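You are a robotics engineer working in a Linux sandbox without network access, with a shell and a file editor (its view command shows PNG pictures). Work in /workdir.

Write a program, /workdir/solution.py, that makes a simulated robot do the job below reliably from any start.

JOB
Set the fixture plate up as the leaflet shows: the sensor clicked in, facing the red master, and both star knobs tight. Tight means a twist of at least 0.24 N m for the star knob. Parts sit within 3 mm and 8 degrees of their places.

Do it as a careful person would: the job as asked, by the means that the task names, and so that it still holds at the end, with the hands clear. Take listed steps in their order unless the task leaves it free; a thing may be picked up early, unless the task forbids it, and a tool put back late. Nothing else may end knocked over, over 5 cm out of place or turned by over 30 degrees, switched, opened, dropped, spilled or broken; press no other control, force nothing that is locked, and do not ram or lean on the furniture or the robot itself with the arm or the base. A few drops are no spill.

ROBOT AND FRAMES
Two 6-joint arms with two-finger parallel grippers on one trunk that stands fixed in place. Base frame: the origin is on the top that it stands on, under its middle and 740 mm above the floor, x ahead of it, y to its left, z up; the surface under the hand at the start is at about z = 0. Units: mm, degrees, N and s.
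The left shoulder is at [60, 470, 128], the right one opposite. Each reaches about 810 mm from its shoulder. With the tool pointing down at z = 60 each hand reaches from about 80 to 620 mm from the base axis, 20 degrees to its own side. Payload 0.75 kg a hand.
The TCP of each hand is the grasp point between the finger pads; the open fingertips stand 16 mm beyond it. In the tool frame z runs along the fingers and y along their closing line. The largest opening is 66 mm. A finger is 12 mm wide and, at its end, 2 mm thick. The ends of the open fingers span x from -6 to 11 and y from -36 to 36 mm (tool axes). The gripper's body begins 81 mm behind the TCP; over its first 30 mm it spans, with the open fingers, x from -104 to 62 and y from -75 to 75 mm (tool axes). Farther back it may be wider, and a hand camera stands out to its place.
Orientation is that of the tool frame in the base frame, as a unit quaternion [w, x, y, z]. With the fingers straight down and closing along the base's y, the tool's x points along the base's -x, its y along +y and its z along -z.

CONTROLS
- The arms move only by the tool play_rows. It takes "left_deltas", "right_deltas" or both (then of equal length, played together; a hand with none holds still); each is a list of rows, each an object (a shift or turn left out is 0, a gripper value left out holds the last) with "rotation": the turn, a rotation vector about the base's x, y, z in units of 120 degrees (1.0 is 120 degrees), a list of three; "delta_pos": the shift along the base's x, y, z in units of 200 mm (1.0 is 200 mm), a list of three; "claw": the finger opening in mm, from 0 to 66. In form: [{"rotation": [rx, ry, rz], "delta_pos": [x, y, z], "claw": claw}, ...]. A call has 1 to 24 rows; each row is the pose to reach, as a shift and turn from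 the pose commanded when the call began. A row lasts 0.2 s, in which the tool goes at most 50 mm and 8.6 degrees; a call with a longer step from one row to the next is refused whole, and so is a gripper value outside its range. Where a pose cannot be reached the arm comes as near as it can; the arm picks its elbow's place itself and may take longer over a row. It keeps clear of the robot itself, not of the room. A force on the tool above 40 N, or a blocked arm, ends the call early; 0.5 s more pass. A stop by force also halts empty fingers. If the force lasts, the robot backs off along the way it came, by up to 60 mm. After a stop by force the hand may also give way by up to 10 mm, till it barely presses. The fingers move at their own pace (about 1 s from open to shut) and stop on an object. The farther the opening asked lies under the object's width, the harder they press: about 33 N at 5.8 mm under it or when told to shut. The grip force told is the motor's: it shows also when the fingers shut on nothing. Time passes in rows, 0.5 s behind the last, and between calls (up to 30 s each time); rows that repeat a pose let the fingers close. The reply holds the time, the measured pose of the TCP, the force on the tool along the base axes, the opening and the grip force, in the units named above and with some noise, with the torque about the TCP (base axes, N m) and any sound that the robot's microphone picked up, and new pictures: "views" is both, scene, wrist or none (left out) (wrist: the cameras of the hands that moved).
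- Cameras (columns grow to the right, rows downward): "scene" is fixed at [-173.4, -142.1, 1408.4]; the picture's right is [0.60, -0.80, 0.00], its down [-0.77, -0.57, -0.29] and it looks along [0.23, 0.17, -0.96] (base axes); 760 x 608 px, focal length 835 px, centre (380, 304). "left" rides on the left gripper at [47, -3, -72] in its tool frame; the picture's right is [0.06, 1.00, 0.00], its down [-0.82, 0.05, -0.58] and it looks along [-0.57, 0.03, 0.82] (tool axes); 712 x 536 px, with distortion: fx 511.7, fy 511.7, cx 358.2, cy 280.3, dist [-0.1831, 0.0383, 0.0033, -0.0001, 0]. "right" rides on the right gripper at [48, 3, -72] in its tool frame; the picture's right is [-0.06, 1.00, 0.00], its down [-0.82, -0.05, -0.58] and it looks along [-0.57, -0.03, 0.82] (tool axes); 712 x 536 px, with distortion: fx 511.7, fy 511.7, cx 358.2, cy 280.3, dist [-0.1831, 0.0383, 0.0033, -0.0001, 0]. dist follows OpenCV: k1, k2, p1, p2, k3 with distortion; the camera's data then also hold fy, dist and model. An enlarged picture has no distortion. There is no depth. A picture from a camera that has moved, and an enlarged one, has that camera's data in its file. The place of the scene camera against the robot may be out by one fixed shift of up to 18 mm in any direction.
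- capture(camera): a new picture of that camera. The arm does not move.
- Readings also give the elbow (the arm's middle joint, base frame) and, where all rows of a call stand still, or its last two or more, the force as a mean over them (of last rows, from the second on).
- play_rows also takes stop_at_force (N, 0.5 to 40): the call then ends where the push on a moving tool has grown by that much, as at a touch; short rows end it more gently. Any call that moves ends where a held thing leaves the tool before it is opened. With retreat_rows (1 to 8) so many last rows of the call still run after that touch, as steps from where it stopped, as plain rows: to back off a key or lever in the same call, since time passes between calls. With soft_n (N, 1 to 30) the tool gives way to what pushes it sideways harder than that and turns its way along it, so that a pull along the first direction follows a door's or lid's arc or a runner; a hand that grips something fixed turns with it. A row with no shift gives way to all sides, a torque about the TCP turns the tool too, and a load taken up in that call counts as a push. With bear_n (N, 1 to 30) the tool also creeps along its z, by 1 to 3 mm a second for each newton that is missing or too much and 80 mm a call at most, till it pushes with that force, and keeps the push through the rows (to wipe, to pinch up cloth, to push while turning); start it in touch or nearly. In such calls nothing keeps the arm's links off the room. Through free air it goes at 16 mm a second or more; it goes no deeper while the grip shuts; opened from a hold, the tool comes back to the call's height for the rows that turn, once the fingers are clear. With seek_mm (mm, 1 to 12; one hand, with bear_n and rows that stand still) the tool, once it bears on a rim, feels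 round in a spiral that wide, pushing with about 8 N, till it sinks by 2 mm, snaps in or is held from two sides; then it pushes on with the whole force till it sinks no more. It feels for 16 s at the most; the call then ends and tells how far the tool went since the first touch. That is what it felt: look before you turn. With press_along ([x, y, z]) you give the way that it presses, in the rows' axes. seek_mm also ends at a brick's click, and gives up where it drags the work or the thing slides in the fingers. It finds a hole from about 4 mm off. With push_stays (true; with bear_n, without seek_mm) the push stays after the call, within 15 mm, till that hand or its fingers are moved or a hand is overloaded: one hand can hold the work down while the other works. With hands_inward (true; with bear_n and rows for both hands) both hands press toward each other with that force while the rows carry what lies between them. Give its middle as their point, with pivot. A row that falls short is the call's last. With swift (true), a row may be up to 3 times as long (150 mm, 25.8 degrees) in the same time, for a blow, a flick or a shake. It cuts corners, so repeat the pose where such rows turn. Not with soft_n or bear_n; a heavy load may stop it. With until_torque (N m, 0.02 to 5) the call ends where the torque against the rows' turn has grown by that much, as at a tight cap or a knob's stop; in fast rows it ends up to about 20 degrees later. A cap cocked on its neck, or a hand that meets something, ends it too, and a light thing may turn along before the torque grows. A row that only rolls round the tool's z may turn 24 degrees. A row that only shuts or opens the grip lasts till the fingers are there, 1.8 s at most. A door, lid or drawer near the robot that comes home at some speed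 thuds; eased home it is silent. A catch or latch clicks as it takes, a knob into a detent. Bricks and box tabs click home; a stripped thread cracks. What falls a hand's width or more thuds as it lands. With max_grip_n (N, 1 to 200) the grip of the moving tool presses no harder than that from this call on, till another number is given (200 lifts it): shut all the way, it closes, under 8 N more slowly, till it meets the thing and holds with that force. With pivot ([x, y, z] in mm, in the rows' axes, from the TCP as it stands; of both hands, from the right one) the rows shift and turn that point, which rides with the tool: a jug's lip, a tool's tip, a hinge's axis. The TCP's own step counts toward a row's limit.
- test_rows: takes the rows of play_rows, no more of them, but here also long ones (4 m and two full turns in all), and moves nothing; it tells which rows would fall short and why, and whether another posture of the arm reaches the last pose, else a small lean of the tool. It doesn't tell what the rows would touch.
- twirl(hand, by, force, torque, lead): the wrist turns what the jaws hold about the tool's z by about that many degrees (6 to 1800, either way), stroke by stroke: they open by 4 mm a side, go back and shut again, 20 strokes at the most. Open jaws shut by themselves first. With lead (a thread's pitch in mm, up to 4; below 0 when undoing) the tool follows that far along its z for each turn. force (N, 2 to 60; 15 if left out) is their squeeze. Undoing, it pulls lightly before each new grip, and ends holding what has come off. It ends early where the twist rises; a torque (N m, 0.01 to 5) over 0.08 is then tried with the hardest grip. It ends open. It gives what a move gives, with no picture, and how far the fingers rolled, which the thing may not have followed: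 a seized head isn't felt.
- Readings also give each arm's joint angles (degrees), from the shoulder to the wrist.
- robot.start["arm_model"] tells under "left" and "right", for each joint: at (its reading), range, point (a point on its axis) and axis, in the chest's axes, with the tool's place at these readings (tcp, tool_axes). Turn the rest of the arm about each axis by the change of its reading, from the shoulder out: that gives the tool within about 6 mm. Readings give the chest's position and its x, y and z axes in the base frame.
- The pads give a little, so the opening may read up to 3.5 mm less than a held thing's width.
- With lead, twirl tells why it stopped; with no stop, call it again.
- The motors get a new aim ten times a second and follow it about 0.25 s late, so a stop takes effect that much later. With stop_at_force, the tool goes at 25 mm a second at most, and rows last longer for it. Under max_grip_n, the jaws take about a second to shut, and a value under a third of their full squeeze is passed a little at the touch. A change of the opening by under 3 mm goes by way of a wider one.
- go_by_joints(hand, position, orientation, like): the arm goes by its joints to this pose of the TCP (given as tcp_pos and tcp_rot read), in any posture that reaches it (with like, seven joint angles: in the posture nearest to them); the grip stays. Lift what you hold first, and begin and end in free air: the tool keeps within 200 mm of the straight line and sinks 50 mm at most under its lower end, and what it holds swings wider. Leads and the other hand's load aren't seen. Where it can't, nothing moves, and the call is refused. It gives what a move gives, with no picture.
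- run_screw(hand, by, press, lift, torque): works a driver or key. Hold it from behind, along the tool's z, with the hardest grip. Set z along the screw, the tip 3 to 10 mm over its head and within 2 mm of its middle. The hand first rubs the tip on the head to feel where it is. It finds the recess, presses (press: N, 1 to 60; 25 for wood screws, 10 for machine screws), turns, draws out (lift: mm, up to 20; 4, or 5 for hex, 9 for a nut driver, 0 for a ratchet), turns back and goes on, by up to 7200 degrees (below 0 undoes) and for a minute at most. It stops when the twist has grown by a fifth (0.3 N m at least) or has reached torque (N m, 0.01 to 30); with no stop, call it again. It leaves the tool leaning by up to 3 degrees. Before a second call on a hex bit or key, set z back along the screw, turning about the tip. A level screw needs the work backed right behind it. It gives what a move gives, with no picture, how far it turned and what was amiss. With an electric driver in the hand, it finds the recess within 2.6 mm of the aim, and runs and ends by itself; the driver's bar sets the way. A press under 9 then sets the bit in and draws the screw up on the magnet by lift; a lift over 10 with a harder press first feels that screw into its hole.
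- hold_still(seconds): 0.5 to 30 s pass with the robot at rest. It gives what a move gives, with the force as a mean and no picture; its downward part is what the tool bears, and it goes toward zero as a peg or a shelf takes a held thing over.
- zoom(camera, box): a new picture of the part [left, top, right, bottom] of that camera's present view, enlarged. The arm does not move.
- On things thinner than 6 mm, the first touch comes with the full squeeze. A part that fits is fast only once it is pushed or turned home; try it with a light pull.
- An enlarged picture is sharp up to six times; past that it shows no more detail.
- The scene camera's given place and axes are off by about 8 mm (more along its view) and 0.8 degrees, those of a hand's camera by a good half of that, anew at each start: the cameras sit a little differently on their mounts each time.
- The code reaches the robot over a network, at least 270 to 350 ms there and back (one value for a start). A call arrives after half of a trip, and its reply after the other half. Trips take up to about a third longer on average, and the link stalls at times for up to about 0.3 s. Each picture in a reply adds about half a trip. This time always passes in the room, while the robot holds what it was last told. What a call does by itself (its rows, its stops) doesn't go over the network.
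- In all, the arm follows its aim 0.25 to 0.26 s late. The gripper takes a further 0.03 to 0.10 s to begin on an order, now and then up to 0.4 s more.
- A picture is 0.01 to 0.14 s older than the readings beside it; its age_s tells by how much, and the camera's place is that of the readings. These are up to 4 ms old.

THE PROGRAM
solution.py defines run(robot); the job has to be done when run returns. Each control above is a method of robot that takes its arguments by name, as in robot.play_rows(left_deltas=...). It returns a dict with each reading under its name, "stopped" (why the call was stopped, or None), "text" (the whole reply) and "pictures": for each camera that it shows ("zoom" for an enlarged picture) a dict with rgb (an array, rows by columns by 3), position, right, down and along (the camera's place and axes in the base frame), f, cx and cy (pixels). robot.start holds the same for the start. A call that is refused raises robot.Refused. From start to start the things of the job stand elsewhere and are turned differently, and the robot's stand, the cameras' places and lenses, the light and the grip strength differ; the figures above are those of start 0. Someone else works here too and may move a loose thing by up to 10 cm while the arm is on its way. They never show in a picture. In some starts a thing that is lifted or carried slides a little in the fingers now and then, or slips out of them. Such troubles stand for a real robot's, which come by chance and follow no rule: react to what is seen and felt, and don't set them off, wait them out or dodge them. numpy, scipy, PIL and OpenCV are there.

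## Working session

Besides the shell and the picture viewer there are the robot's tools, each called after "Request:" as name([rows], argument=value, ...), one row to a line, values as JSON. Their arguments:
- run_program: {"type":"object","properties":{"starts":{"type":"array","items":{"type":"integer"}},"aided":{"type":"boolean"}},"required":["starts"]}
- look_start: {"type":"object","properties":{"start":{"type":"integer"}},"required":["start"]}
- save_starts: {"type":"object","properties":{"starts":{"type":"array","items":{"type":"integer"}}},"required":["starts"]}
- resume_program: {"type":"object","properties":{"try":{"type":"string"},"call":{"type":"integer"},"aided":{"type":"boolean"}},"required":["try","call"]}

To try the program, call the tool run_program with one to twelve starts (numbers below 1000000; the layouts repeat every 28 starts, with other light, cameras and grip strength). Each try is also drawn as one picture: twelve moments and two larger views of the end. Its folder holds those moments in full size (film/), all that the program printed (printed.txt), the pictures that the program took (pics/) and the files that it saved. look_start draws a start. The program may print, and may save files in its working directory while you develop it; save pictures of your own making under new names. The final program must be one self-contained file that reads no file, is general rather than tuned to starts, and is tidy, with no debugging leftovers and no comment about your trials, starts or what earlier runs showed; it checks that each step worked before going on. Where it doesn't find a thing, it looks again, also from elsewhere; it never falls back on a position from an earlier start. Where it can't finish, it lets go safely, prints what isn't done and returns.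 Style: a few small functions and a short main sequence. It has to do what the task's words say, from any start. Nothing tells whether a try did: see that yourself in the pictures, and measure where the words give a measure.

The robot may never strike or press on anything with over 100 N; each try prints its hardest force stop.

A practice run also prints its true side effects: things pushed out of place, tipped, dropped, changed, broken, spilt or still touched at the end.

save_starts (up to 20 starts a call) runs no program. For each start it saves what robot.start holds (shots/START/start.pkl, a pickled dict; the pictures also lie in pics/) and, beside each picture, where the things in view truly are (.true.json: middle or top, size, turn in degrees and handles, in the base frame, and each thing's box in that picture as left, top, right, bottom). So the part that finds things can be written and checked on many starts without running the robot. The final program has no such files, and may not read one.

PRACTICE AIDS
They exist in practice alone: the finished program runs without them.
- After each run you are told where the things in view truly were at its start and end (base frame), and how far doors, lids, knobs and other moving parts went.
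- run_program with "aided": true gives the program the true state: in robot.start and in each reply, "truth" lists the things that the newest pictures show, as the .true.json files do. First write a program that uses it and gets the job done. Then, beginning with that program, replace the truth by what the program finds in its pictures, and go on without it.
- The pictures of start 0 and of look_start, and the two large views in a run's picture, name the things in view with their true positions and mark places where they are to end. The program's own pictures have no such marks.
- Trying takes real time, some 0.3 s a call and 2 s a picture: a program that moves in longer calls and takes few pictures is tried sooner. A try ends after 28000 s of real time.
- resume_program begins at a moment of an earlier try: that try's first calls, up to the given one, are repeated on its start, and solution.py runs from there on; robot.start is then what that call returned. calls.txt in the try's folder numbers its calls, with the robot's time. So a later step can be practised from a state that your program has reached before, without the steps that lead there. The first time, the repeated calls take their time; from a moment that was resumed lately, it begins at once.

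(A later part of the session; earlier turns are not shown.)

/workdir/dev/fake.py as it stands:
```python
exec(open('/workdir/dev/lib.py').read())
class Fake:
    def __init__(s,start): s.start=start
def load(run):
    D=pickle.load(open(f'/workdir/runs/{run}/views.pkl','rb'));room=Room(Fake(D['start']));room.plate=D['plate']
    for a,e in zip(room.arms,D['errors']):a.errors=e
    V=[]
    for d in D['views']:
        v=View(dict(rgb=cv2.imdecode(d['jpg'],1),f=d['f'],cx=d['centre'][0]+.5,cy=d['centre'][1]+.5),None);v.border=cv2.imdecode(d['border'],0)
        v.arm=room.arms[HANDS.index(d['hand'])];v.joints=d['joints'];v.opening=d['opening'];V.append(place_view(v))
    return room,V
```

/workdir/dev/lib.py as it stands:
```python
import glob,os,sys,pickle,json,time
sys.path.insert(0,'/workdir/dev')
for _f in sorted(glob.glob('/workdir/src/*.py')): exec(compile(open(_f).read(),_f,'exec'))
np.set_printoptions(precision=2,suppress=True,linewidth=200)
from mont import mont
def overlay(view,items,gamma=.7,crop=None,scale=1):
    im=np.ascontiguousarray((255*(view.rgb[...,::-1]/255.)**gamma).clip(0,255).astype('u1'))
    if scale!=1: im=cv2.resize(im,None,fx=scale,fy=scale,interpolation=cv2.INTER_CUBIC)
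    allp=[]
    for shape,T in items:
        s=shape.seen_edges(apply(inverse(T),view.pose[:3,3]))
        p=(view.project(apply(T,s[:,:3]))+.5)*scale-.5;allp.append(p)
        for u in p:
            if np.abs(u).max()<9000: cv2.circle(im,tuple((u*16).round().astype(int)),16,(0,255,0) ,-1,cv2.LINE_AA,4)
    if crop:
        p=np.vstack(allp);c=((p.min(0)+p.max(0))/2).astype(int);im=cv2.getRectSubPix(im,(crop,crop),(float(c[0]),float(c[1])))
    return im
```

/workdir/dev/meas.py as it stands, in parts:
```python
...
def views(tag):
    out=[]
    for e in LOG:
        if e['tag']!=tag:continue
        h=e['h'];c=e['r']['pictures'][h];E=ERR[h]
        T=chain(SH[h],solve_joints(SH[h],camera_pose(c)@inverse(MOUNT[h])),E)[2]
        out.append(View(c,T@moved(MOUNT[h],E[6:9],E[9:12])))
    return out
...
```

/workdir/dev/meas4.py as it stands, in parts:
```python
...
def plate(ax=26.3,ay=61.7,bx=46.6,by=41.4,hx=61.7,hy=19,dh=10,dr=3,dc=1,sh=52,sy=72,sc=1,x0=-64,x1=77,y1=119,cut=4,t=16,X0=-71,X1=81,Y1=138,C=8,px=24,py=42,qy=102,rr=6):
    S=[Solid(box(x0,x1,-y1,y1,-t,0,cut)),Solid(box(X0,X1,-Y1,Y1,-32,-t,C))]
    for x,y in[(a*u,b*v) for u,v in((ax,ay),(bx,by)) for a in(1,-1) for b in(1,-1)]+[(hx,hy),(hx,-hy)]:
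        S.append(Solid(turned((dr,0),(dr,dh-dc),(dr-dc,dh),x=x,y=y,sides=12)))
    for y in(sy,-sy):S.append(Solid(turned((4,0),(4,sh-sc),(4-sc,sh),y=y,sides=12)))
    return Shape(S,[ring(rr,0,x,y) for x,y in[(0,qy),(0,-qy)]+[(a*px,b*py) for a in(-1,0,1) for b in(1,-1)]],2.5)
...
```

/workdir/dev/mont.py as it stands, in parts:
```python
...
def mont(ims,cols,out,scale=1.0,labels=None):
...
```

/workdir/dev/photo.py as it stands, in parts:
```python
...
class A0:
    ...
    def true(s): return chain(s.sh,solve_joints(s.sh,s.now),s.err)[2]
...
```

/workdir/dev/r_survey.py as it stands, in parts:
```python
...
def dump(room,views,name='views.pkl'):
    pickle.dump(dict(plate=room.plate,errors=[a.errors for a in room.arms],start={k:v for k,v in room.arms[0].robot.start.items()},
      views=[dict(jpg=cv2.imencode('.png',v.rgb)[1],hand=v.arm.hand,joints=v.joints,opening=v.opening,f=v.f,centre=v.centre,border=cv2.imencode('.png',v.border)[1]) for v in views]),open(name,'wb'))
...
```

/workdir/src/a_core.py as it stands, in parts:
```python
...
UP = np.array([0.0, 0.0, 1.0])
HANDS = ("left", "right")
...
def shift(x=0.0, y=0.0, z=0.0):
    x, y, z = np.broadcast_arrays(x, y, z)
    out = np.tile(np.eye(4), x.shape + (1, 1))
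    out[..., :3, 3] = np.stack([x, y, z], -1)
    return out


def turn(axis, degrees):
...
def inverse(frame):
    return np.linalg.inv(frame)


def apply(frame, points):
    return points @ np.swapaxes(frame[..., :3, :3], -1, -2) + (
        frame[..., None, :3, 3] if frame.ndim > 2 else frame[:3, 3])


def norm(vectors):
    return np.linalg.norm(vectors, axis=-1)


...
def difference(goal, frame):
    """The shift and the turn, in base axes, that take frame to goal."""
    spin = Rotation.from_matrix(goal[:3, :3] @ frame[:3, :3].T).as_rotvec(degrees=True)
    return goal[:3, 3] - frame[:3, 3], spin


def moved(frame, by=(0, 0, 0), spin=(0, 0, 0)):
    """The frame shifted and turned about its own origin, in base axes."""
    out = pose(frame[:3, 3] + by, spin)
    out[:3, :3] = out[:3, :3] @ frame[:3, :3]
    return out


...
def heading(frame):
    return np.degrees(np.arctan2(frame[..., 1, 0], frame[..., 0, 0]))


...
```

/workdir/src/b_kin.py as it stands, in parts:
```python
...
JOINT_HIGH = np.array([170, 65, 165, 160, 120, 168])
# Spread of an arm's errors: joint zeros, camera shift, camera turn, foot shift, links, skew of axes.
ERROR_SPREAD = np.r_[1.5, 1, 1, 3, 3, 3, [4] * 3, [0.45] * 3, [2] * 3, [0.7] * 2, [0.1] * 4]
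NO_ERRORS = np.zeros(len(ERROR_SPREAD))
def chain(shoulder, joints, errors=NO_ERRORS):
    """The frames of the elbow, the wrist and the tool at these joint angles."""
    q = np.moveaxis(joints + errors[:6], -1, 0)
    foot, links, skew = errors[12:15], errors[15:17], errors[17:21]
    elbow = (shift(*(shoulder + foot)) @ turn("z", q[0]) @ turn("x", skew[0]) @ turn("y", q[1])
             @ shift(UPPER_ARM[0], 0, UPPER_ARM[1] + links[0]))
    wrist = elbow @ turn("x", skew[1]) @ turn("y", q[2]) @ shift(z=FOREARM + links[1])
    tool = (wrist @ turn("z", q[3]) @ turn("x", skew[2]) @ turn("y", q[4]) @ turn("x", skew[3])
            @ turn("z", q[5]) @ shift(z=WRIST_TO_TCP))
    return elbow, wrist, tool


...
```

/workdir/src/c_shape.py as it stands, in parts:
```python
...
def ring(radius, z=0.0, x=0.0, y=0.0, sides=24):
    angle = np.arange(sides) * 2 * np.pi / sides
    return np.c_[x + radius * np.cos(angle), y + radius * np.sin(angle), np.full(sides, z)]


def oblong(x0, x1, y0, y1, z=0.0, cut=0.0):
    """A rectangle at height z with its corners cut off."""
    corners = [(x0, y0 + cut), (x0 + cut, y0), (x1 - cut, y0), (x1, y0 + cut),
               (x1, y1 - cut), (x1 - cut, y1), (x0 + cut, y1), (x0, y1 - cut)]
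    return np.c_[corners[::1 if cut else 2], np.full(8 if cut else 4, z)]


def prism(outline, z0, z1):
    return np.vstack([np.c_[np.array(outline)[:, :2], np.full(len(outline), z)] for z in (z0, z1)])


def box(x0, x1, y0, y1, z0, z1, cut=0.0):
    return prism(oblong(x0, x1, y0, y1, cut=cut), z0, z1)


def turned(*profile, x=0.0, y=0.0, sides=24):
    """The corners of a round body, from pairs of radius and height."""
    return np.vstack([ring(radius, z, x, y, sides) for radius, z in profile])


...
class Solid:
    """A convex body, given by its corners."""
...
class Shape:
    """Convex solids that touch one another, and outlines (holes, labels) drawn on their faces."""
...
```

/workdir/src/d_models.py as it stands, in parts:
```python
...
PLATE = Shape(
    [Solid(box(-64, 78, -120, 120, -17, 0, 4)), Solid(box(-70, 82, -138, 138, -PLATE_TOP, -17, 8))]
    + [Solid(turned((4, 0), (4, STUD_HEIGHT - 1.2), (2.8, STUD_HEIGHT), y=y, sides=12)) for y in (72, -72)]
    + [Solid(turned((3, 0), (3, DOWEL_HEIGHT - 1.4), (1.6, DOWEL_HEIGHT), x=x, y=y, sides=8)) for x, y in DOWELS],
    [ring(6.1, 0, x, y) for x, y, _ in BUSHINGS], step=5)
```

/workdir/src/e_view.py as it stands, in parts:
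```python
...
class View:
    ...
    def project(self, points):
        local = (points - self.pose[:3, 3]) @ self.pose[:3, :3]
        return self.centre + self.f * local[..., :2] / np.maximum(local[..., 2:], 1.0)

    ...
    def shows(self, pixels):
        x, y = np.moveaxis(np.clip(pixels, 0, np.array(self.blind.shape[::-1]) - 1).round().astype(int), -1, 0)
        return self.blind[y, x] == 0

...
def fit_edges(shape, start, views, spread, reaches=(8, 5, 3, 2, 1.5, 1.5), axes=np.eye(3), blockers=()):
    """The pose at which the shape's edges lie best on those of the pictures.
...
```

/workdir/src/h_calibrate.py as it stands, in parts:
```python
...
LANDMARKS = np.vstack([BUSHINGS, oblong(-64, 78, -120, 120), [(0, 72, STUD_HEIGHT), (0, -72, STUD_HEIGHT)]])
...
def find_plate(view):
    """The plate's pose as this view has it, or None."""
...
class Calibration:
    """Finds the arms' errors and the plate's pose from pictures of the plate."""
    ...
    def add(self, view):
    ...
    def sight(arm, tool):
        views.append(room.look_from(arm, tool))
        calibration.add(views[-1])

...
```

Request:
run_program(starts=[0,3,7,42,30,37])

```text
start 0: the program ran to its end; ended at 272 s after 103 calls; force stops 0; side effects: none; picture: runs/014_start0/film.png
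truly, at the start (base frame, mm): rest pin middle [171.0, 34.0, 12.0], turned 150.0 degrees; rest pin middle [300.0, 328.0, 12.0], turned -37.0 degrees; rest pin middle [421.0, 122.0, 12.0], turned 123.0 degrees; heel post middle [144.0, 332.0, 27.0], turned -8.0 degrees; heel post middle [217.0, 62.0, 27.0], turned 45.0 degrees; orange corner locator middle [365.0, 232.0, 12.0], turned -130.0 degrees; blue corner locator middle [437.0, -42.0, 12.0], turned -150.0 degrees; blue corner locator middle [403.0, 315.0, 12.0], turned 99.0 degrees; blue corner locator middle [470.0, 85.0, 12.0], turned -4.0 degrees; sensor holder middle [219.0, 493.0, 14.0], turned 94.0 degrees; setting master middle [224.0, -361.0, 26.0], turned 18.0 degrees; clamp strap middle [197.0, -159.0, 6.0], turned -86.0 degrees; clamp strap middle [92.0, -111.0, 6.0], turned -46.0 degrees; part sensor middle [252.0, 429.0, 21.0], turned -165.0 degrees; star knob middle [267.0, -183.0, 13.0], turned 6.0 degrees; star knob middle [480.0, -255.0, 13.0], turned 180.0 degrees
truly, at the end (base frame, mm): rest pin middle [171.0, 34.0, 12.0], turned 150.0 degrees; rest pin middle [300.0, 328.0, 12.0], turned -37.0 degrees; rest pin middle [421.0, 122.0, 12.0], turned 123.0 degrees; heel post middle [144.0, 332.0, 27.0], turned -8.0 degrees; heel post middle [217.0, 62.0, 27.0], turned 45.0 degrees; orange corner locator middle [365.0, 232.0, 12.0], turned -130.0 degrees; blue corner locator middle [437.0, -42.0, 12.0], turned -150.0 degrees; blue corner locator middle [403.0, 315.0, 12.0], turned 99.0 degrees; blue corner locator middle [470.0, 85.0, 12.0], turned -4.0 degrees; sensor holder middle [219.0, 493.0, 14.0], turned 94.0 degrees; setting master middle [224.0, -361.0, 26.0], turned 18.0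 degrees; clamp strap middle [197.0, -159.0, 6.0], turned -86.0 degrees; clamp strap middle [92.0, -111.0, 6.0], turned -46.0 degrees; part sensor middle [252.0, 429.0, 21.0], turned -165.0 degrees; star knob middle [267.0, -183.0, 13.0], turned 6.0 degrees; star knob middle [480.0, -255.0, 13.0], turned 180.0 degrees
cal 24 24 rms 2.01 [307.8  -3.8  -0.7] 28
survey 21 33

start 3: the program ran to its end; ended at 272 s after 104 calls; force stops 0; side effects: none; picture: runs/014_start3/film.png
truly, at the start (base frame, mm): rest pin middle [409.0, 198.0, 12.0], turned -130.0 degrees; rest pin middle [192.0, 488.0, 12.0], turned -101.0 degrees; rest pin middle [153.0, 55.0, 12.0], turned -104.0 degrees; heel post middle [242.0, 211.0, 12.0], turned 7.0 degrees; heel post middle [205.0, 112.0, 27.0], turned 118.0 degrees; orange corner locator middle [105.0, 78.0, 12.0], turned -142.0 degrees; blue corner locator middle [459.0, 5.0, 12.0], turned 124.0 degrees; blue corner locator middle [342.0, 323.0, 12.0], turned 137.0 degrees; blue corner locator middle [405.0, 483.0, 12.0], turned 119.0 degrees; sensor holder middle [76.0, 325.0, 14.0], turned -33.0 degrees; setting master middle [523.0, -201.0, 26.0], turned 144.0 degrees; clamp strap middle [268.0, -131.0, 6.0], turned 6.0 degrees; part sensor middle [294.0, 210.0, 21.0], turned -95.0 degrees; star knob middle [394.0, -151.0, 13.0], turned 51.0 degrees; star knob middle [26.0, -238.0, 13.0], turned -101.0 degrees; pin rack middle [241.0, 339.0, 9.0], turned -87.0 degrees
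truly, at the end (base frame, mm): rest pin middle [409.0, 198.0, 12.0], turned -130.0 degrees; rest pin middle [192.0, 488.0, 12.0], turned -101.0 degrees; rest pin middle [153.0, 55.0, 12.0], turned -104.0 degrees; heel post middle [242.0, 211.0, 12.0], turned 7.0 degrees; heel post middle [205.0, 112.0, 27.0], turned 118.0 degrees; orange corner locator middle [105.0, 78.0, 12.0], turned -142.0 degrees; blue corner locator middle [459.0, 5.0, 12.0], turned 124.0 degrees; blue corner locator middle [342.0, 323.0, 12.0], turned 137.0 degrees; blue corner locator middle [405.0, 483.0, 12.0], turned 119.0 degrees; sensor holder middle [76.0, 325.0, 14.0], turned -33.0 degrees; setting master middle [523.0, -201.0, 26.0], turned 144.0 degrees; clamp strap middle [268.0, -131.0, 6.0], turned 6.0 degrees; clamp strap middle [223.0, -319.0, 6.0], turned -96.0 degrees; part sensor middle [294.0, 210.0, 21.0], turned -95.0 degrees; star knob middle [394.0, -151.0, 13.0], turned 51.0 degrees; star knob middle [26.0, -238.0, 13.0], turned -101.0 degrees
cal 24 24 rms 1.07 [302.1  57.8   1.1] 24
survey 22 30

start 7: the program ran to its end; ended at 264 s after 100 calls; force stops 0; side effects: none; picture: runs/014_start7/film.png
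truly, at the start (base frame, mm): rest pin middle [430.0, 320.0, 12.0], turned 154.0 degrees; rest pin middle [268.0, 187.0, 12.0], turned 15.0 degrees; rest pin middle [355.0, 448.0, 12.0], turned 172.0 degrees; heel post middle [216.0, 65.0, 27.0], turned 180.0 degrees; heel post middle [209.0, 144.0, 27.0], turned 160.0 degrees; orange corner locator middle [130.0, 122.0, 12.0], turned -48.0 degrees; blue corner locator middle [129.0, 27.0, 12.0], turned 97.0 degrees; blue corner locator middle [274.0, 433.0, 12.0], turned -61.0 degrees; blue corner locator middle [155.0, 267.0, 12.0], turned -144.0 degrees; sensor holder middle [320.0, 343.0, 14.0], turned -157.0 degrees; setting master middle [478.0, -282.0, 26.0], turned -76.0 degrees; clamp strap middle [114.0, -263.0, 6.0], turned -173.0 degrees; clamp strap middle [432.0, 95.0, 6.0], turned 51.0 degrees; part sensor middle [211.0, -12.0, 21.0], turned 132.0 degrees; star knob middle [198.0, -312.0, 13.0], turned -137.0 degrees; star knob middle [298.0, -248.0, 13.0], turned 88.0 degrees
truly, at the end (base frame, mm): rest pin middle [430.0, 320.0, 12.0], turned 154.0 degrees; rest pin middle [268.0, 187.0, 12.0], turned 15.0 degrees; rest pin middle [355.0, 448.0, 12.0], turned 172.0 degrees; heel post middle [216.0, 65.0, 27.0], turned 180.0 degrees; heel post middle [209.0, 144.0, 27.0], turned 160.0 degrees; orange corner locator middle [130.0, 122.0, 12.0], turned -48.0 degrees; blue corner locator middle [129.0, 27.0, 12.0], turned 97.0 degrees; blue corner locator middle [274.0, 433.0, 12.0], turned -61.0 degrees; blue corner locator middle [155.0, 267.0, 12.0], turned -144.0 degrees; sensor holder middle [320.0, 343.0, 14.0], turned -157.0 degrees; setting master middle [478.0, -282.0, 26.0], turned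 -76.0 degrees; clamp strap middle [114.0, -263.0, 6.0], turned -173.0 degrees; clamp strap middle [432.0, 95.0, 6.0], turned 51.0 degrees; part sensor middle [211.0, -12.0, 21.0], turned 132.0 degrees; star knob middle [198.0, -312.0, 13.0], turned -137.0 degrees; star knob middle [298.0, -248.0, 13.0], turned 88.0 degrees
cal 24 24 rms 0.75 [300.6   5.3   1.1] 26
survey 21 37

start 42: the program ran to its end; ended at 280 s after 104 calls; force stops 0; side effects: none; picture: runs/014_start42/film.png
truly, at the start (base frame, mm): rest pin middle [428.0, 11.0, 12.0], turned 153.0 degrees; rest pin middle [392.0, 299.0, 12.0], turned -129.0 degrees; rest pin middle [287.0, 165.0, 12.0], turned 94.0 degrees; heel post middle [118.0, 175.0, 27.0], turned -84.0 degrees; heel post middle [185.0, 39.0, 27.0], turned 132.0 degrees; orange corner locator middle [419.0, 127.0, 12.0], turned 89.0 degrees; blue corner locator middle [419.0, 338.0, 12.0], turned 93.0 degrees; blue corner locator middle [249.0, 490.0, 12.0], turned 81.0 degrees; blue corner locator middle [463.0, 225.0, 12.0], turned -56.0 degrees; sensor holder middle [346.0, 492.0, 14.0], turned 162.0 degrees; setting master middle [428.0, -367.0, 26.0], turned 48.0 degrees; clamp strap middle [267.0, -177.0, 6.0], turned 147.0 degrees; clamp strap middle [274.0, -279.0, 6.0], turned 45.0 degrees; part sensor middle [463.0, 54.0, 21.0], turned -93.0 degrees; star knob middle [150.0, -15.0, 13.0], turned 134.0 degrees; star knob middle [236.0, -386.0, 13.0], turned -91.0 degrees
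truly, at the end (base frame, mm): rest pin middle [428.0, 11.0, 12.0], turned 153.0 degrees; rest pin middle [392.0, 299.0, 12.0], turned -129.0 degrees; rest pin middle [287.0, 165.0, 12.0], turned 94.0 degrees; heel post middle [118.0, 175.0, 27.0], turned -84.0 degrees; heel post middle [185.0, 39.0, 27.0], turned 132.0 degrees; orange corner locator middle [419.0, 127.0, 12.0], turned 89.0 degrees; blue corner locator middle [419.0, 338.0, 12.0], turned 93.0 degrees; blue corner locator middle [249.0, 490.0, 12.0], turned 81.0 degrees; blue corner locator middle [463.0, 225.0, 12.0], turned -56.0 degrees; sensor holder middle [346.0, 492.0, 14.0], turned 162.0 degrees; setting master middle [428.0, -367.0, 26.0], turned 48.0 degrees; clamp strap middle [267.0, -177.0, 6.0], turned 147.0 degrees; clamp strap middle [274.0, -279.0, 6.0], turned 45.0 degrees; part sensor middle [463.0, 54.0, 21.0], turned -93.0 degrees; star knob middle [150.0, -15.0, 13.0], turned 134.0 degrees; star knob middle [236.0, -386.0, 13.0], turned -91.0 degrees
cal 24 24 rms 0.62 [301.   -1.1  -0.2] 25
survey 22 31

start 30: the program ran to its end; ended at 262 s after 102 calls; force stops 0; side effects: none; picture: runs/014_start30/film.png
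truly, at the start (base frame, mm): rest pin middle [214.0, 24.0, 12.0], turned 87.0 degrees; rest pin middle [276.0, 403.0, 12.0], turned 21.0 degrees; rest pin middle [314.0, 355.0, 12.0], turned 103.0 degrees; heel post middle [342.0, 425.0, 27.0], turned 159.0 degrees; heel post middle [395.0, 217.0, 27.0], turned 71.0 degrees; orange corner locator middle [109.0, 360.0, 12.0], turned 180.0 degrees; blue corner locator middle [79.0, 211.0, 12.0], turned 129.0 degrees; blue corner locator middle [110.0, 28.0, 12.0], turned -149.0 degrees; blue corner locator middle [404.0, 360.0, 12.0], turned 54.0 degrees; sensor holder middle [441.0, 256.0, 14.0], turned 179.0 degrees; setting master middle [68.0, -308.0, 26.0], turned 0.0 degrees; clamp strap middle [164.0, -207.0, 6.0], turned -142.0 degrees; clamp strap middle [446.0, -348.0, 6.0], turned -90.0 degrees; part sensor middle [427.0, -44.0, 21.0], turned -132.0 degrees; star knob middle [361.0, -179.0, 13.0], turned -130.0 degrees; star knob middle [413.0, 65.0, 13.0], turned 169.0 degrees
truly, at the end (base frame, mm): rest pin middle [214.0, 24.0, 12.0], turned 87.0 degrees; rest pin middle [276.0, 403.0, 12.0], turned 21.0 degrees; rest pin middle [314.0, 355.0, 12.0], turned 103.0 degrees; heel post middle [342.0, 425.0, 27.0], turned 159.0 degrees; heel post middle [395.0, 217.0, 27.0], turned 71.0 degrees; orange corner locator middle [109.0, 360.0, 12.0], turned 180.0 degrees; blue corner locator middle [79.0, 211.0, 12.0], turned 129.0 degrees; blue corner locator middle [110.0, 28.0, 12.0], turned -149.0 degrees; blue corner locator middle [404.0, 360.0, 12.0], turned 54.0 degrees; sensor holder middle [441.0, 256.0, 14.0], turned 179.0 degrees; setting master middle [68.0, -308.0, 26.0], turned 0.0 degrees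; clamp strap middle [164.0, -207.0, 6.0], turned -142.0 degrees; clamp strap middle [446.0, -348.0, 6.0], turned -90.0 degrees; part sensor middle [427.0, -44.0, 21.0], turned -132.0 degrees; star knob middle [361.0, -179.0, 13.0], turned -130.0 degrees; star knob middle [413.0, 65.0, 13.0], turned 169.0 degrees
cal 24 24 rms 0.46 [296.8   3.5   0.7] 23
survey 20 28

start 37: the program ran to its end; ended at 278 s after 107 calls; force stops 0; side effects: none; picture: runs/014_start37/film.png
truly, at the start (base frame, mm): rest pin middle [82.0, 338.0, 12.0], turned 99.0 degrees; rest pin middle [376.0, 234.0, 12.0], turned 93.0 degrees; rest pin middle [118.0, 310.0, 12.0], turned 6.0 degrees; heel post middle [417.0, 326.0, 27.0], turned -80.0 degrees; heel post middle [218.0, 57.0, 27.0], turned 45.0 degrees; orange corner locator middle [55.0, 220.0, 12.0], turned -142.0 degrees; blue corner locator middle [330.0, 215.0, 12.0], turned 179.0 degrees; blue corner locator middle [418.0, 168.0, 12.0], turned -152.0 degrees; blue corner locator middle [300.0, 336.0, 12.0], turned 60.0 degrees; sensor holder middle [438.0, -52.0, 14.0], turned -16.0 degrees; setting master middle [215.0, -379.0, 26.0], turned -130.0 degrees; clamp strap middle [129.0, 18.0, 6.0], turned -129.0 degrees; clamp strap middle [404.0, -249.0, 6.0], turned 58.0 degrees; part sensor middle [124.0, 142.0, 21.0], turned 102.0 degrees; star knob middle [455.0, -110.0, 13.0], turned 59.0 degrees; star knob middle [260.0, -219.0, 13.0], turned 89.0 degrees
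truly, at the end (base frame, mm): rest pin middle [376.0, 234.0, 12.0], turned 93.0 degrees; heel post middle [417.0, 326.0, 27.0], turned -80.0 degrees; heel post middle [218.0, 57.0, 27.0], turned 45.0 degrees; orange corner locator middle [55.0, 220.0, 12.0], turned -142.0 degrees; blue corner locator middle [330.0, 215.0, 12.0], turned 179.0 degrees; blue corner locator middle [418.0, 168.0, 12.0], turned -152.0 degrees; blue corner locator middle [300.0, 336.0, 12.0], turned 60.0 degrees; sensor holder middle [438.0, -52.0, 14.0], turned -16.0 degrees; setting master middle [215.0, -379.0, 26.0], turned -130.0 degrees; clamp strap middle [129.0, 18.0, 6.0], turned -129.0 degrees; clamp strap middle [404.0, -249.0, 6.0], turned 58.0 degrees; part sensor middle [124.0, 142.0, 21.0], turned 102.0 degrees; star knob middle [455.0, -110.0, 13.0], turned 59.0 degrees; star knob middle [260.0, -219.0, 13.0], turned 89.0 degrees; pin rack middle [230.0, 290.0, 9.0], turned -90.0 degrees
cal 24 24 rms 0.67 [294.9   0.4  -0.4] 23
survey 23 30
```

```bash
cd /workdir; cat > dev/t_cal.py <<'EOF'
exec(open('/workdir/dev/fake.py').read())
for run in sys.argv[1:]:
    room,V=load(run);out=[]
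    for i,v in enumerate(V):
        P=find_plate(v)
        if P is None:continue
        f=fit_edges(PLATE,P,[v],[3,3,5,2,2,1],(2,1.5,1.5))
        by,spin=difference(f.pose,room.plate)
        out.append((i,v.arm.hand[0],f.score,by,spin,v.joints))
    print(run,'sd shift',np.std([o[3] for o in out if o[0]<24],0),'spin',np.std([o[4] for o in out if o[0]<24],0));print([a.errors[:15].round(1) for a in room.arms])
    for o in out:
        if norm(o[3])>.9 or norm(o[4])>.4:print('  ',o[0],o[1],round(o[2],2),o[3],o[4],o[5].round())
EOF
python3 dev/t_cal.py 014_start0 014_start3 014_start7 014_start30
```

```text
014_start0 sd shift [0.21 0.63 0.38] spin [0.1  0.13 0.05]
[array([-2. ,  0.5, -0.5,  2.8, -4.5, -2.3,  1.7, -1.2, -0.6, -0.6,  0. , -0. , -0.3, -0.5, -1.8]), array([-0.7,  0.2, -0. , -0.7, -0.2, -3. , -5.1, -4.5,  3.3, -0.2,  0.2, -0. ,  0.3,  0.5, -0. ])]
   6 l 0.69 [-0.45 -3.    1.01] [-0.05  0.34  0.03] [ -36.   43.   38.  -48.  106. -111.]
   7 l 0.77 [-0.68  0.03  1.01] [-0.21 -0.13 -0.08] [-85.  49.  32.  42. 119.  73.]
   35 l 0.73 [ 3.38  3.97 -2.1 ] [ 0.3  -0.06  0.04] [-21. -32. 105. -39. 113. -73.]
014_start3 sd shift [0.22 0.23 0.26] spin [0.14 0.18 0.05]
[array([ 0.7,  0.1, -0.1,  1.3,  2. , -2.5, -1.9, -0.8,  2.9, -0.7,  0.1, -0. ,  0.2,  2. , -1.4]), array([ 1.4,  0.1, -0.9,  0.8, -3.4, -2.9, -2.4, -4.1, -1.7, -0.4, -0.1, -0. , -0.2, -2. , -2.7])]
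   13 r 0.78 [ 0.87  0.22 -0.15] [-0.01 -0.5  -0.06] [ 61.  37.  37.   6. 111.  16.]
   14 r 0.7 [-0.28 -0.21  0.34] [ 0.2  -0.47 -0.05] [ 86.  49.  39. -46. 107. -60.]
   18 r 0.77 [ 0.02 -0.19 -0.27] [-0.34 -0.26  0.05] [  57.   34.   52.    8.   80. -153.]
   20 r 0.75 [-0.2   0.95  0.61] [-0.25 -0.1   0.08] [ 42.  45.  36.  42. 101. 106.]
   21 r 0.7 [-0.24 -0.06 -0.12] [ 0.05 -0.59 -0.  ] [ 73.  31.  58. -12.  77. 156.]
   22 r 0.75 [-0.07 -0.08  0.06] [-0.09 -0.42 -0.04] [ 67.   9.  94.  -5.  45. 162.]
   32 r 0.61 [ 3.23 -0.7  -0.21] [-0.09 -0.3  -0.11] [ 22.   7.  70.  23. 115.  36.]
   41 l 0.66 [-0.9   0.32  1.42] [-0.13  0.15 -0.06] [  -3.   12.   70.  -45.   87. -102.]
014_start7 sd shift [0.16 0.14 0.28] spin [0.14 0.19 0.05]
[array([ 1. , -0.2, -0.2,  0.1,  2.5, -1.5, -0.6, -3.8,  5.8,  0. ,  0. ,  0. ,  0.1,  0.5, -1. ]), array([ 0.2,  0.1, -0.1,  2.5, -2.4, -0.2, -2. , -0.2, -4.9,  0.6, -0.3, -0. , -0.1, -0.5, -0.4])]
   0 l 0.68 [ 0.13 -0.08  0.09] [ 0.14 -0.44  0.01] [-50.  16.  60. -22. 100. -49.]
   1 l 0.68 [ 0.08 -0.06  0.06] [ 0.26 -0.46 -0.  ] [-56.  16.  73. -18.  83. -24.]
   2 l 0.68 [-0.01 -0.04  0.43] [ 0.34 -0.41  0.13] [-77.  21.  58.  16. 100.   6.]
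   3 l 0.73 [0.25 0.16 0.18] [ 0.3  -0.31 -0.  ] [-57.  43.  40.  -4. 106.  65.]
   4 l 0.67 [ 0.1   0.13 -0.14] [-0.12 -0.49  0.02] [-86.  50.  39.  44. 103.  78.]
   5 l 0.72 [-0.05 -0.27  0.12] [ 0.1  -0.51 -0.01] [-83.  14.  81.  31.  69. 141.]
   7 l 0.71 [ 0.07 -0.04 -0.01] [ 0.13 -0.49  0.01] [-73.   1. 118.  43.  18. 139.]
   10 l 0.71 [-0.15 -0.03  0.22] [-0.11 -0.39 -0.05] [ -75.   20.   73.   13.   72. -146.]
014_start30 sd shift [0.11 0.1  0.18] spin [0.07 0.12 0.04]
[array([-0.3, -0. , -0.1,  2.3,  2.3, -3.5,  2.2, -5.3, -2.8,  0.2, -0.3, -0. ,  0.1, -0.4, -2.6]), array([ 1. ,  0.2, -0.2, -0.7, -0.6,  2.8,  0.2,  2.8, -0.3,  0.4, -0.1,  0. , -0.1,  0.4, -0. ])]
   28 r 0.53 [ 2.07 -1.38  2.06] [-0.23 -0.81  0.12] [  15.   22.   40.   -1.   94. -151.]
   39 l 0.65 [1.97 0.49 1.09] [-0.11 -0.38  0.13] [-135.  -48.  123.   34.   75.  146.]
   43 l 0.63 [2.12 2.02 2.38] [ 0.27 -0.63  0.2 ] [ -92.  -43.  112.   -9.   75. -147.]
```

```bash
cd /workdir; cat > dev/t_cal2.py <<'EOF'
exec(open('/workdir/dev/fake.py').read())
RUNS=['013_start5','013_start13','014_start0','014_start3','014_start7','014_start30','014_start37','014_start42']
if not os.path.exists('tmp/sight.pkl'):
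    D={}
    for run in RUNS:
        room,V=load(run);S=[]
        for i,v in enumerate(V):
            P=find_plate(v)
            if P is None:continue
            pts=apply(P,LANDMARKS);l=apply(inverse(v.pose),pts)
            S.append((v.arm.hand,v.joints,l[:,:2]/l[:,2:],v.shows(v.project(pts)),i))
        D[run]=(S,[(a.shoulder,a.mount,a.errors) for a in room.arms],room.plate)
    pickle.dump(D,open('tmp/sight.pkl','wb'))
D=pickle.load(open('tmp/sight.pkl','rb'))
def torques(sh,q):
    e,w,t=chain(sh,q);g=np.array([0,0,-9.81e-3]);E,W=e[:,:3,3],w[:,:3,3]
    C=W+t[:,:3,2]*85-t[:,:3,0]*10
    a23=e[:,:3,1];a4=w[:,:3,2];a5=(w@turn('z',q[:,3]))[:,:3,1];a6=t[:,:3,2]
    def tq(a,P,ms):return sum((a*np.cross(c-P,g*m)).sum(1) for c,m in ms)
    M=[(C,.75),(E+(W-E)*.65,.75),(sh+(E-sh)*.8,.8)]
    return np.c_[0*q[:,0],tq(a23,sh,M),tq(a23,E,M[:2]),tq(a4,W,M[:1]),tq(a5,W,M[:1]),tq(a6,W,M[:1])]
G={'tilt':[.3,.3],'comp':[0,.15,.2,1,1,2],'play':[0,0,0,.4,.4,.4],'gain':[.005]*6,'ptilt':[.3,.3],'cam':[.01,.02,.005,.005]}
def fit(run,use,verbose=False):
    S,arms,P0=D[run];pri=np.concatenate([ERROR_SPREAD]+[G[k] for k in use])+1e-9;n=len(pri)
    O=[[np.array(c) for c in zip(*[s[1:] for s in S if s[0]==h])] for h in HANDS];TQ=[torques(a[0],o[0]) for a,o in zip(arms,O)]
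    def un(y):
        d={k:np.zeros(len(v)) for k,v in G.items()};i=21
        for k in use:d[k]=y[i:i+len(G[k])];i+=len(G[k])
        return d
    def res(x,per=False):
        out=[];P=shift(x[0],x[1],32)@turn('z',x[2]);dd=un(x[3:3+n]*pri)['ptilt'];P=P@turn('x',dd[0])@turn('y',dd[1])
        for j,(sh,mount,_) in enumerate(arms):
            y=x[3+j*n:3+j*n+n]*pri;d=un(y);q,seen,shown,_=O[j]
            q=q+d['comp']*TQ[j]+d['play']*np.tanh(TQ[j]/.02)+d['gain']*(q-q.mean(0))
            B=shift(*sh)@turn('x',d['tilt'][0])@turn('y',d['tilt'][1])@shift(*-sh)
            l=apply(inverse(B@chain(sh,q,y[:21])[2]@moved(mount,y[6:9],y[9:12]))@P,LANDMARKS);u=l[...,:2]/l[...,2:]
            u=u*(1+d['cam'][0]+d['cam'][1]*(u**2).sum(-1,keepdims=True))+d['cam'][2:]
            e=1000*(u-seen)
            if per:out.append(np.sqrt((e**2*shown[...,None]).sum((1,2))/shown.sum(1)/2))
            else:out.append(e[shown].ravel())
        return out if per else np.r_[np.concatenate(out),x[3:]]
    x0=np.r_[P0[:2,3],heading(P0),np.concatenate([np.r_[a[2],np.zeros(n-21)]/pri for a in arms])]
    r=least_squares(res,x0,loss='soft_l1',f_scale=2,max_nfev=25)
    if verbose:print(run,r.x[:3],[np.round((r.x[3+j*n:3+j*n+n]*pri)[21:],2) for j in(0,1)],np.concatenate(res(r.x,True)).round(1))
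    return r.cost
if __name__=='__main__':
    for use in([],['tilt'],['ptilt'],['comp'],['play'],['gain'],['cam'],['tilt','comp'],['tilt','comp','play'],['tilt','comp','cam']):print(use,[round(fit(r,use)) for r in RUNS],flush=True)
    for r in RUNS[2:5]:fit(r,['tilt','comp','play'],True)
EOF
time python3 dev/t_cal2.py
```

```text
[] [144, 110, 509, 296, 145, 100, 119, 106]
['tilt'] [49, 66, 496, 206, 92, 83, 84, 67]
['ptilt'] [52, 93, 503, 217, 105, 86, 88, 72]
['comp'] [137, 93, 454, 260, 129, 90, 96, 97]
['play'] [141, 105, 442, 250, 142, 97, 110, 96]
['gain'] [137, 93, 443, 263, 117, 81, 96, 96]
['cam'] [141, 107, 498, 271, 140, 91, 113, 103]
['tilt', 'comp'] [46, 56, 438, 187, 80, 76, 63, 61]
['tilt', 'comp', 'play'] [43, 50, 378, 150, 65, 73, 60, 55]
['tilt', 'comp', 'cam'] [44, 53, 428, 177, 78, 71, 57, 59]
014_start0 [310.42  -4.4   -1.11] [array([ 0.09,  0.3 , -0.  , -0.  ,  0.68, -0.08,  0.37,  0.4 ,  0.  , -0.  , -0.  , -0.07, -0.14, -0.07]), array([-0.03, -0.16,  0.  , -0.01,  0.01, -0.  , -0.04, -0.07, -0.  , -0.  , -0.  ,  0.04,  0.01, -0.01])] [0.8 1.  1.5 1.2 0.4 0.6 6.  2.5 0.9 0.7 1.5 0.6 0.7 0.2 0.3 0.2 0.2 0.2 0.2 0.2 0.3 0.3 0.3 0.3 0.1]
014_start3 [303.16  56.67   1.29] [array([ 0.24,  0.26, -0.  ,  0.01, -0.06,  0.11,  0.18,  0.01, -0.  , -0.  , -0.  , -0.01, -0.01, -0.01]), array([ 0.23,  0.62,  0.  ,  0.  , -0.09,  0.15, -0.23,  0.17, -0.  ,  0.  ,  0.  , -0.1 ,  0.01, -0.07])] [0.6 0.6 0.4 0.2 0.4 0.6 0.7 0.7 0.6 0.4 0.4 0.5 0.4 0.5 0.9 1.4 0.8 0.7 0.7 0.5 0.9 1.8 0.6 0.5 0.7 0.6]
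014_start7 [300.46   5.34   1.01] [array([-0.11,  0.43,  0.  ,  0.01, -0.11,  0.24, -0.29, -0.04,  0.  ,  0.  , -0.  , -0.03,  0.06, -0.  ]), array([ 0.25, -0.05,  0.  ,  0.03, -0.08,  0.29,  0.36,  0.03, -0.  ,  0.  , -0.  , -0.01, -0.02, -0.02])] [0.2 0.6 0.3 0.5 0.6 0.4 0.5 0.3 0.4 0.3 0.3 0.3 0.5 0.5 0.3 0.5 0.5 0.3 0.7 0.6 0.5 0.4 0.6 0.3 0.5]
real	2m25.821s
user	3m9.733s
sys	0m1.288s
```

```bash
cd /workdir; python3 - <<'EOF'
s=open('src/b_kin.py').read()
s=s.replace("foot shift, links, skew of axes.","foot shift, links, skew of axes, foot tilt.").replace("[0.1] * 4]","[0.1] * 4, [0.3] * 2]")
s=s.replace("foot, links, skew = errors[12:15], errors[15:17], errors[17:21]","foot, links, skew, tilt = np.split(errors[12:], [3, 5, 9])")
s=s.replace('''(shift(*(shoulder + foot)) @ turn("z", q[0]) @ turn("x", skew[0]) @ turn("y", q[1])
             @ shift''','''(shift(*(shoulder + foot)) @ turn("x", tilt[0]) @ turn("y", tilt[1]) @ turn("z", q[0])
             @ turn("x", skew[0]) @ turn("y", q[1]) @ shift''')
open('src/b_kin.py','w').write(s)
EOF
cat > src/d_parts.py <<'EOF'


# ---------------------------------------------------------------- the parts

@dataclass(eq=False)
class Kind:
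    """A kind of part. Its frame is the one that it has on the plate, with the origin on its seat."""
    name: str
    shape: Shape
    colour: str
    undersides: list  # directions that can point down when it rests on the table
    grips: list = ()  # where the fingers can take it: middle, closing direction, width
    turns: int = 1  # how many turns about its z leave it looking the same

    @functools.cached_property
    def symmetries(self):
        return turn("z", np.arange(self.turns) * 360 / self.turns)

    @functools.cached_property
    def rests(self):
        """Its poses on the table with its middle over the origin, upright first."""
        normals, out = ConvexHull(self.shape.corners).equations[:, :3], []
        for side in self.undersides:
            frame = np.eye(4)
            frame[:3, :3] = Rotation.align_vectors([-UP], [normals[(normals @ side).argmax()]])[0].as_matrix()
            middle = apply(frame, self.shape.middle)
            out.append(shift(-middle[0], -middle[1], -apply(frame, self.shape.corners)[:, 2].min()) @ frame)
        return np.array(out)


X, Y, Z = np.eye(3)
ROUND = 24


def stem(end, base):
    """A peg of 8 mm from height base to its chamfered end."""
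    return turned((4, base), (4, end + 1.3 * np.sign(base - end)), (2.7, end))


def locator(name, colour, web):
    solids = [box(-12, 0, -12, 22, 0, 21), box(0, 22, -12, 0, 0, 21),
              np.vstack([oblong(-12, 0, -12, 9.5, 21), oblong(-12, -2, -12, 9.5, 24)]),
              np.vstack([oblong(0, 9.5, -12, 0, 21), oblong(0, 9.5, -12, -2, 24)])]
    if web:
        solids.append(np.vstack([prism([(0, 0), (side, 0), (0, side)], 0, top) for side, top in ((13.8, 17), (11, 21))]))
    shape = Shape([Solid(corners, colour) for corners in solids],
                  [ring(3.3, z, x, y)[::way] for x, y in ((15, -5.5), (-5.5, 15)) for z, way in ((21, 1), (0, -1))])
    return Kind(name, shape, colour, [-Z, Z, -X, -Y, X + Y],
                [((5, -6, 10), X, 34), ((-6, 5, 10), Y, 34), ((-3, -3, 12), Z, 24)])


PIN = Kind("rest pin", Shape([Solid(turned((8, 0), (8, 11.1), (7.1, 12)), "brass"), Solid(stem(-12, 0), "brass")]),
           "brass", [-Z, Z, X], [((0, 0, 6), Y, 16)], ROUND)
POST = Kind("heel post", Shape([Solid(turned((9, 0), (9, 31.2), (8.2, 32)), "steel"), Solid(stem(-12, 0), "steel"),
                                Solid(stem(42, 32), "steel")]),
            "steel", [-Z, X], [((0, 0, 16), Y, 18), ((0, 0, 24), Y, 18)], ROUND)
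ORANGE = locator("orange corner locator", "orange", True)
BLUE = locator("blue corner locator", "blue", False)
HOLDER = Kind("sensor holder",
              Shape([Solid(box(-12, 12, -25, 25, 0, 16, 2), "dark"), Solid(box(8.5, 11.5, -14, 14, 16, 27.3), "dark")],
                    [ring(3.3, z, 0, y)[::way] for y in (19, -19) for z, way in ((16, 1), (0, -1))]
                    + [oblong(-6.9, 6.9, -12.4, 12.4, 16)]),
              "dark", [-Z, X, -X, Y, -Y, Z - X / 2], [((0, 0, 8), X, 24), ((0, 0, 8), Y, 50)])
SENSOR = Kind("sensor",
              Shape([Solid(box(-6.5, 6.5, -12, 12, 0, 33.2, 1), "green"),
                     Solid(turned((4, 33.2), (4, 40.6), (3.4, 41.2)), "steel"),
                     Solid(box(-2, 2, -10, -6, 33.2, 34.4), "orange")],
                    [np.array([(-6.5, 8, 13), (-6.5, -8, 13), (-6.5, -8, 25), (-6.5, 8, 25)])]),
              "green", [-Z, X, -X, Y, -Y], [((0, 0, 26), Y, 24), ((0, 0, 18), Y, 24), ((0, 0, 24), X, 13)])
MASTER = Kind("master",
              Shape([Solid(prism([(-40, 40), (-40, -51), (-36, -55), (36, -55), (40, -51), (40, 51), (36, 55),
                                  (-25, 55)], 0, 19.6), "red"),
                     Solid(turned((8, 19.6), (8, 32)), "dark"), Solid(turned((14, 32), (14, 50), (12, 52)), "dark")],
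                    [oblong(-34, -22.5, -23, 23, 19.6)], step=3),
              "red", [-Z], [((0, 0, 42), turn("z", angle)[:3, 0], 28) for angle in range(0, 180, 15)])
STRAP = Kind("clamp strap",
             Shape([Solid(prism([(-40, -9), (-38, -11), (16, -11), (36, -6), (36, 6), (16, 11), (-38, 11), (-40, 9)],
                                0, 11.9), "dark")],
                   [ring(4.6, z, x)[::way] for x in (0, -30) for z, way in ((11.9, 1), (0, -1))]),
             "dark", [-Z, Y], [((-13, 0, 6), Y, 22), ((0, 0, 6), Y, 22), ((-15, 0, 6), Z, 12)])
KNOB = Kind("star knob",
            Shape([Solid(turned((8.5, 0), (8.5, 13)), "steel"), Solid(turned((13, 13), (13, 24), (12, 25)), "dark")]
                  + [Solid(turned((5, 13), (5, 24), (4, 25), x=x, y=y, sides=12), "dark")
                     for x, y, _ in ring(11, sides=6)], [ring(7, 25.3)]),
            "dark", [-Z, Z, Y], [((0, 0, 19), Y, 28)], 6)
RACK = Kind("pin rack", Shape([Solid(box(-100, 100, -22, 22, 0, 17, 2), "white")], step=4), "white", [-Z], turns=2)
LEAFLET = Shape([Solid(np.vstack([oblong(0, 193, -210, 210), oblong(150, 193, -210, 210, 265)]))], step=10)
EOF
cat > dev/truth.py <<'EOF'
exec(open('/workdir/dev/fake.py').read())
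KINDS={'rest pin':PIN,'heel post':POST,'orange corner locator':ORANGE,'blue corner locator':BLUE,'sensor holder':HOLDER,'part sensor':SENSOR,'setting master':MASTER,'clamp strap':STRAP,'star knob':KNOB,'pin rack':RACK}
YAW0={HOLDER:90,SENSOR:90,MASTER:90}
def truth(start):
    out={}
    for s in(start%28,start%28+28):
      for cam in('scene','left','right'):
        f=f'/workdir/shots/{s}/pics/000_{cam}.true.json'
        if os.path.exists(f):
            for t in json.load(open(f))['things']:out[(t['name'],round(t['centre'][0]/4),round(t['centre'][1]/4))]=t
    return list(out.values())
def loadcal(run):
    D=pickle.load(open(f'/workdir/runs/{run}/views.pkl','rb'))
    if len(D['errors'][0])<len(NO_ERRORS):
        D['errors']=[np.r_[e,0,0] for e in D['errors']];pickle.dump(D,open(f'/workdir/runs/{run}/views.pkl','wb'))
        room,V=load(run);c=Calibration(room);c.guess=np.r_[room.plate[:2,3],heading(room.plate),D['errors'][0],D['errors'][1]];so=c.solve;c.solve=lambda:0
        for v in V[:24]:c.add(v)
        so();D['errors']=[a.errors for a in room.arms];D['plate']=room.plate;pickle.dump(D,open(f'/workdir/runs/{run}/views.pkl','wb'))
    return load(run)
RUNS=['013_start5','013_start13','014_start0','014_start3','014_start7','014_start30','014_start37','014_start42']
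EOF
cat > dev/t_col.py <<'EOF'
exec(open('/workdir/dev/truth.py').read())
# log-chroma clusters of hand-free pixels, white-balanced on the plate
ims=[]
for run in RUNS:
    room,V=loadcal(run)
    for arm in room.arms:
        own=[v for v in V if v.arm is arm];g=[];w=[]
        for v in own:
            p=v.project(apply(room.plate,np.mgrid[-10:11:5,-25:26:5,0:1].reshape(3,-1).T*1.));ok=v.shows(p);p=p[ok].round().astype(int)
            c=v.rgb[p[:,1],p[:,0]].astype(float);g+=list(c[c.max(1)<245])
        g=np.median(g,0)
        W=[]
        for v in own[12:]:
            c=v.rgb[::4,::4][v.blind[::4,::4]==0].astype(float)+5;a=np.log(c[:,0]/c[:,2]);m=(a>.25)&(a<.9)
            W.append(np.median(c[m],0)-5)
        W=np.array(W);wm=np.median(W,0)
        print(run,arm.hand[0],'plate',g,np.log(g[[0,2]]/g[1]),'wood',wm,np.log(wm[[0,2]]/wm[1]),'wood sd',np.log(W[:,[0,2]]/W[:,1:2]).std(0),W[:,1].min(),W[:,1].max())
        if arm.hand=='left' or run=='014_start0':
            H=np.zeros((300,300))
            for v in own[12:]:
                c=v.rgb[v.blind==0].astype(float)+8;a=np.log(c[:,0]/c[:,1])-np.log((wm[0]+8)/(wm[1]+8));b=np.log(c[:,2]/c[:,1])-np.log((wm[2]+8)/(wm[1]+8))
                H+=np.histogram2d(b,a,300,[[-1.5,1.5],[-1.5,1.5]])[0]
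            im=cv2.applyColorMap((np.log1p(H)/7*255).clip(0,255).astype('u1'),cv2.COLORMAP_INFERNO)
            for t in range(0,300,50):im[t,::3]=im[::3,t]=90
            ims.append(im)
mont(ims,5,'tmp/a.png',1.2)
EOF
time python3 dev/t_col.py
```

```text
013_start5 l plate [183. 182. 183.] [0.01 0.01] wood [202.  169.5 131. ] [ 0.18 -0.26] wood sd [0.01 0.01] 160.0 181.0
013_start5 r plate [230.5 225.  224. ] [ 0.02 -0.  ] wood [221.5 182.  136. ] [ 0.2  -0.29] wood sd [0.01 0.02] 131.0 204.0
013_start13 l plate [197. 196. 202.] [0.01 0.03] wood [200.  167.5 128. ] [ 0.18 -0.27] wood sd [0.   0.01] 146.0 173.0
013_start13 r plate [197. 196. 199.] [0.01 0.02] wood [165.5 137.5 104. ] [ 0.19 -0.28] wood sd [0.01 0.01] 130.0 155.0
014_start0 l plate [188. 191. 204.] [-0.02  0.07] wood [191.  163.  129.5] [ 0.16 -0.23] wood sd [0.   0.01] 147.0 174.0
014_start0 r plate [192. 195. 207.] [-0.02  0.06] wood [153. 130. 103.] [ 0.16 -0.23] wood sd [0.   0.01] 109.0 148.0
014_start3 l plate [185. 192. 207.] [-0.04  0.08] wood [181.5 159.5 131. ] [ 0.13 -0.2 ] wood sd [0.   0.01] 147.0 172.0
014_start3 r plate [194. 204. 223.] [-0.05  0.09] wood [181.5 160.  131. ] [ 0.13 -0.2 ] wood sd [0.   0.01] 146.0 174.0
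014_start7 l plate [210. 213. 213.] [-0.01  0.  ] wood [213. 183. 139.] [ 0.15 -0.28] wood sd [0.   0.01] 172.0 204.0
014_start7 r plate [216. 212. 217.] [0.02 0.02] wood [185. 152. 117.] [ 0.2  -0.26] wood sd [0.01 0.01] 132.0 167.0
014_start30 l plate [177.  171.  168.5] [ 0.03 -0.01] wood [148.5 119.5  86. ] [ 0.22 -0.33] wood sd [0.01 0.01] 107.0 136.0
014_start30 r plate [195. 187. 181.] [ 0.04 -0.03] wood [150. 119.  84.] [ 0.23 -0.35] wood sd [0.02 0.01] 106.0 129.0
014_start37 l plate [177. 179. 184.] [-0.01  0.03] wood [170. 145. 111.] [ 0.16 -0.27] wood sd [0.   0.01] 128.0 156.0
014_start37 r plate [212.  210.5 212. ] [0.01 0.01] wood [175. 148. 111.] [ 0.17 -0.29] wood sd [0.01 0.01] 123.0 163.0
014_start42 l plate [202. 194. 191.] [ 0.04 -0.02] wood [172. 140. 102.] [ 0.21 -0.32] wood sd [0.01 0.02] 117.0 157.0
014_start42 r plate [209. 199. 198.] [ 0.05 -0.01] wood [162. 131.  98.] [ 0.21 -0.29] wood sd [0.02 0.02] 116.0 154.0
real	1m4.100s
user	1m5.164s
sys	0m1.305s
```

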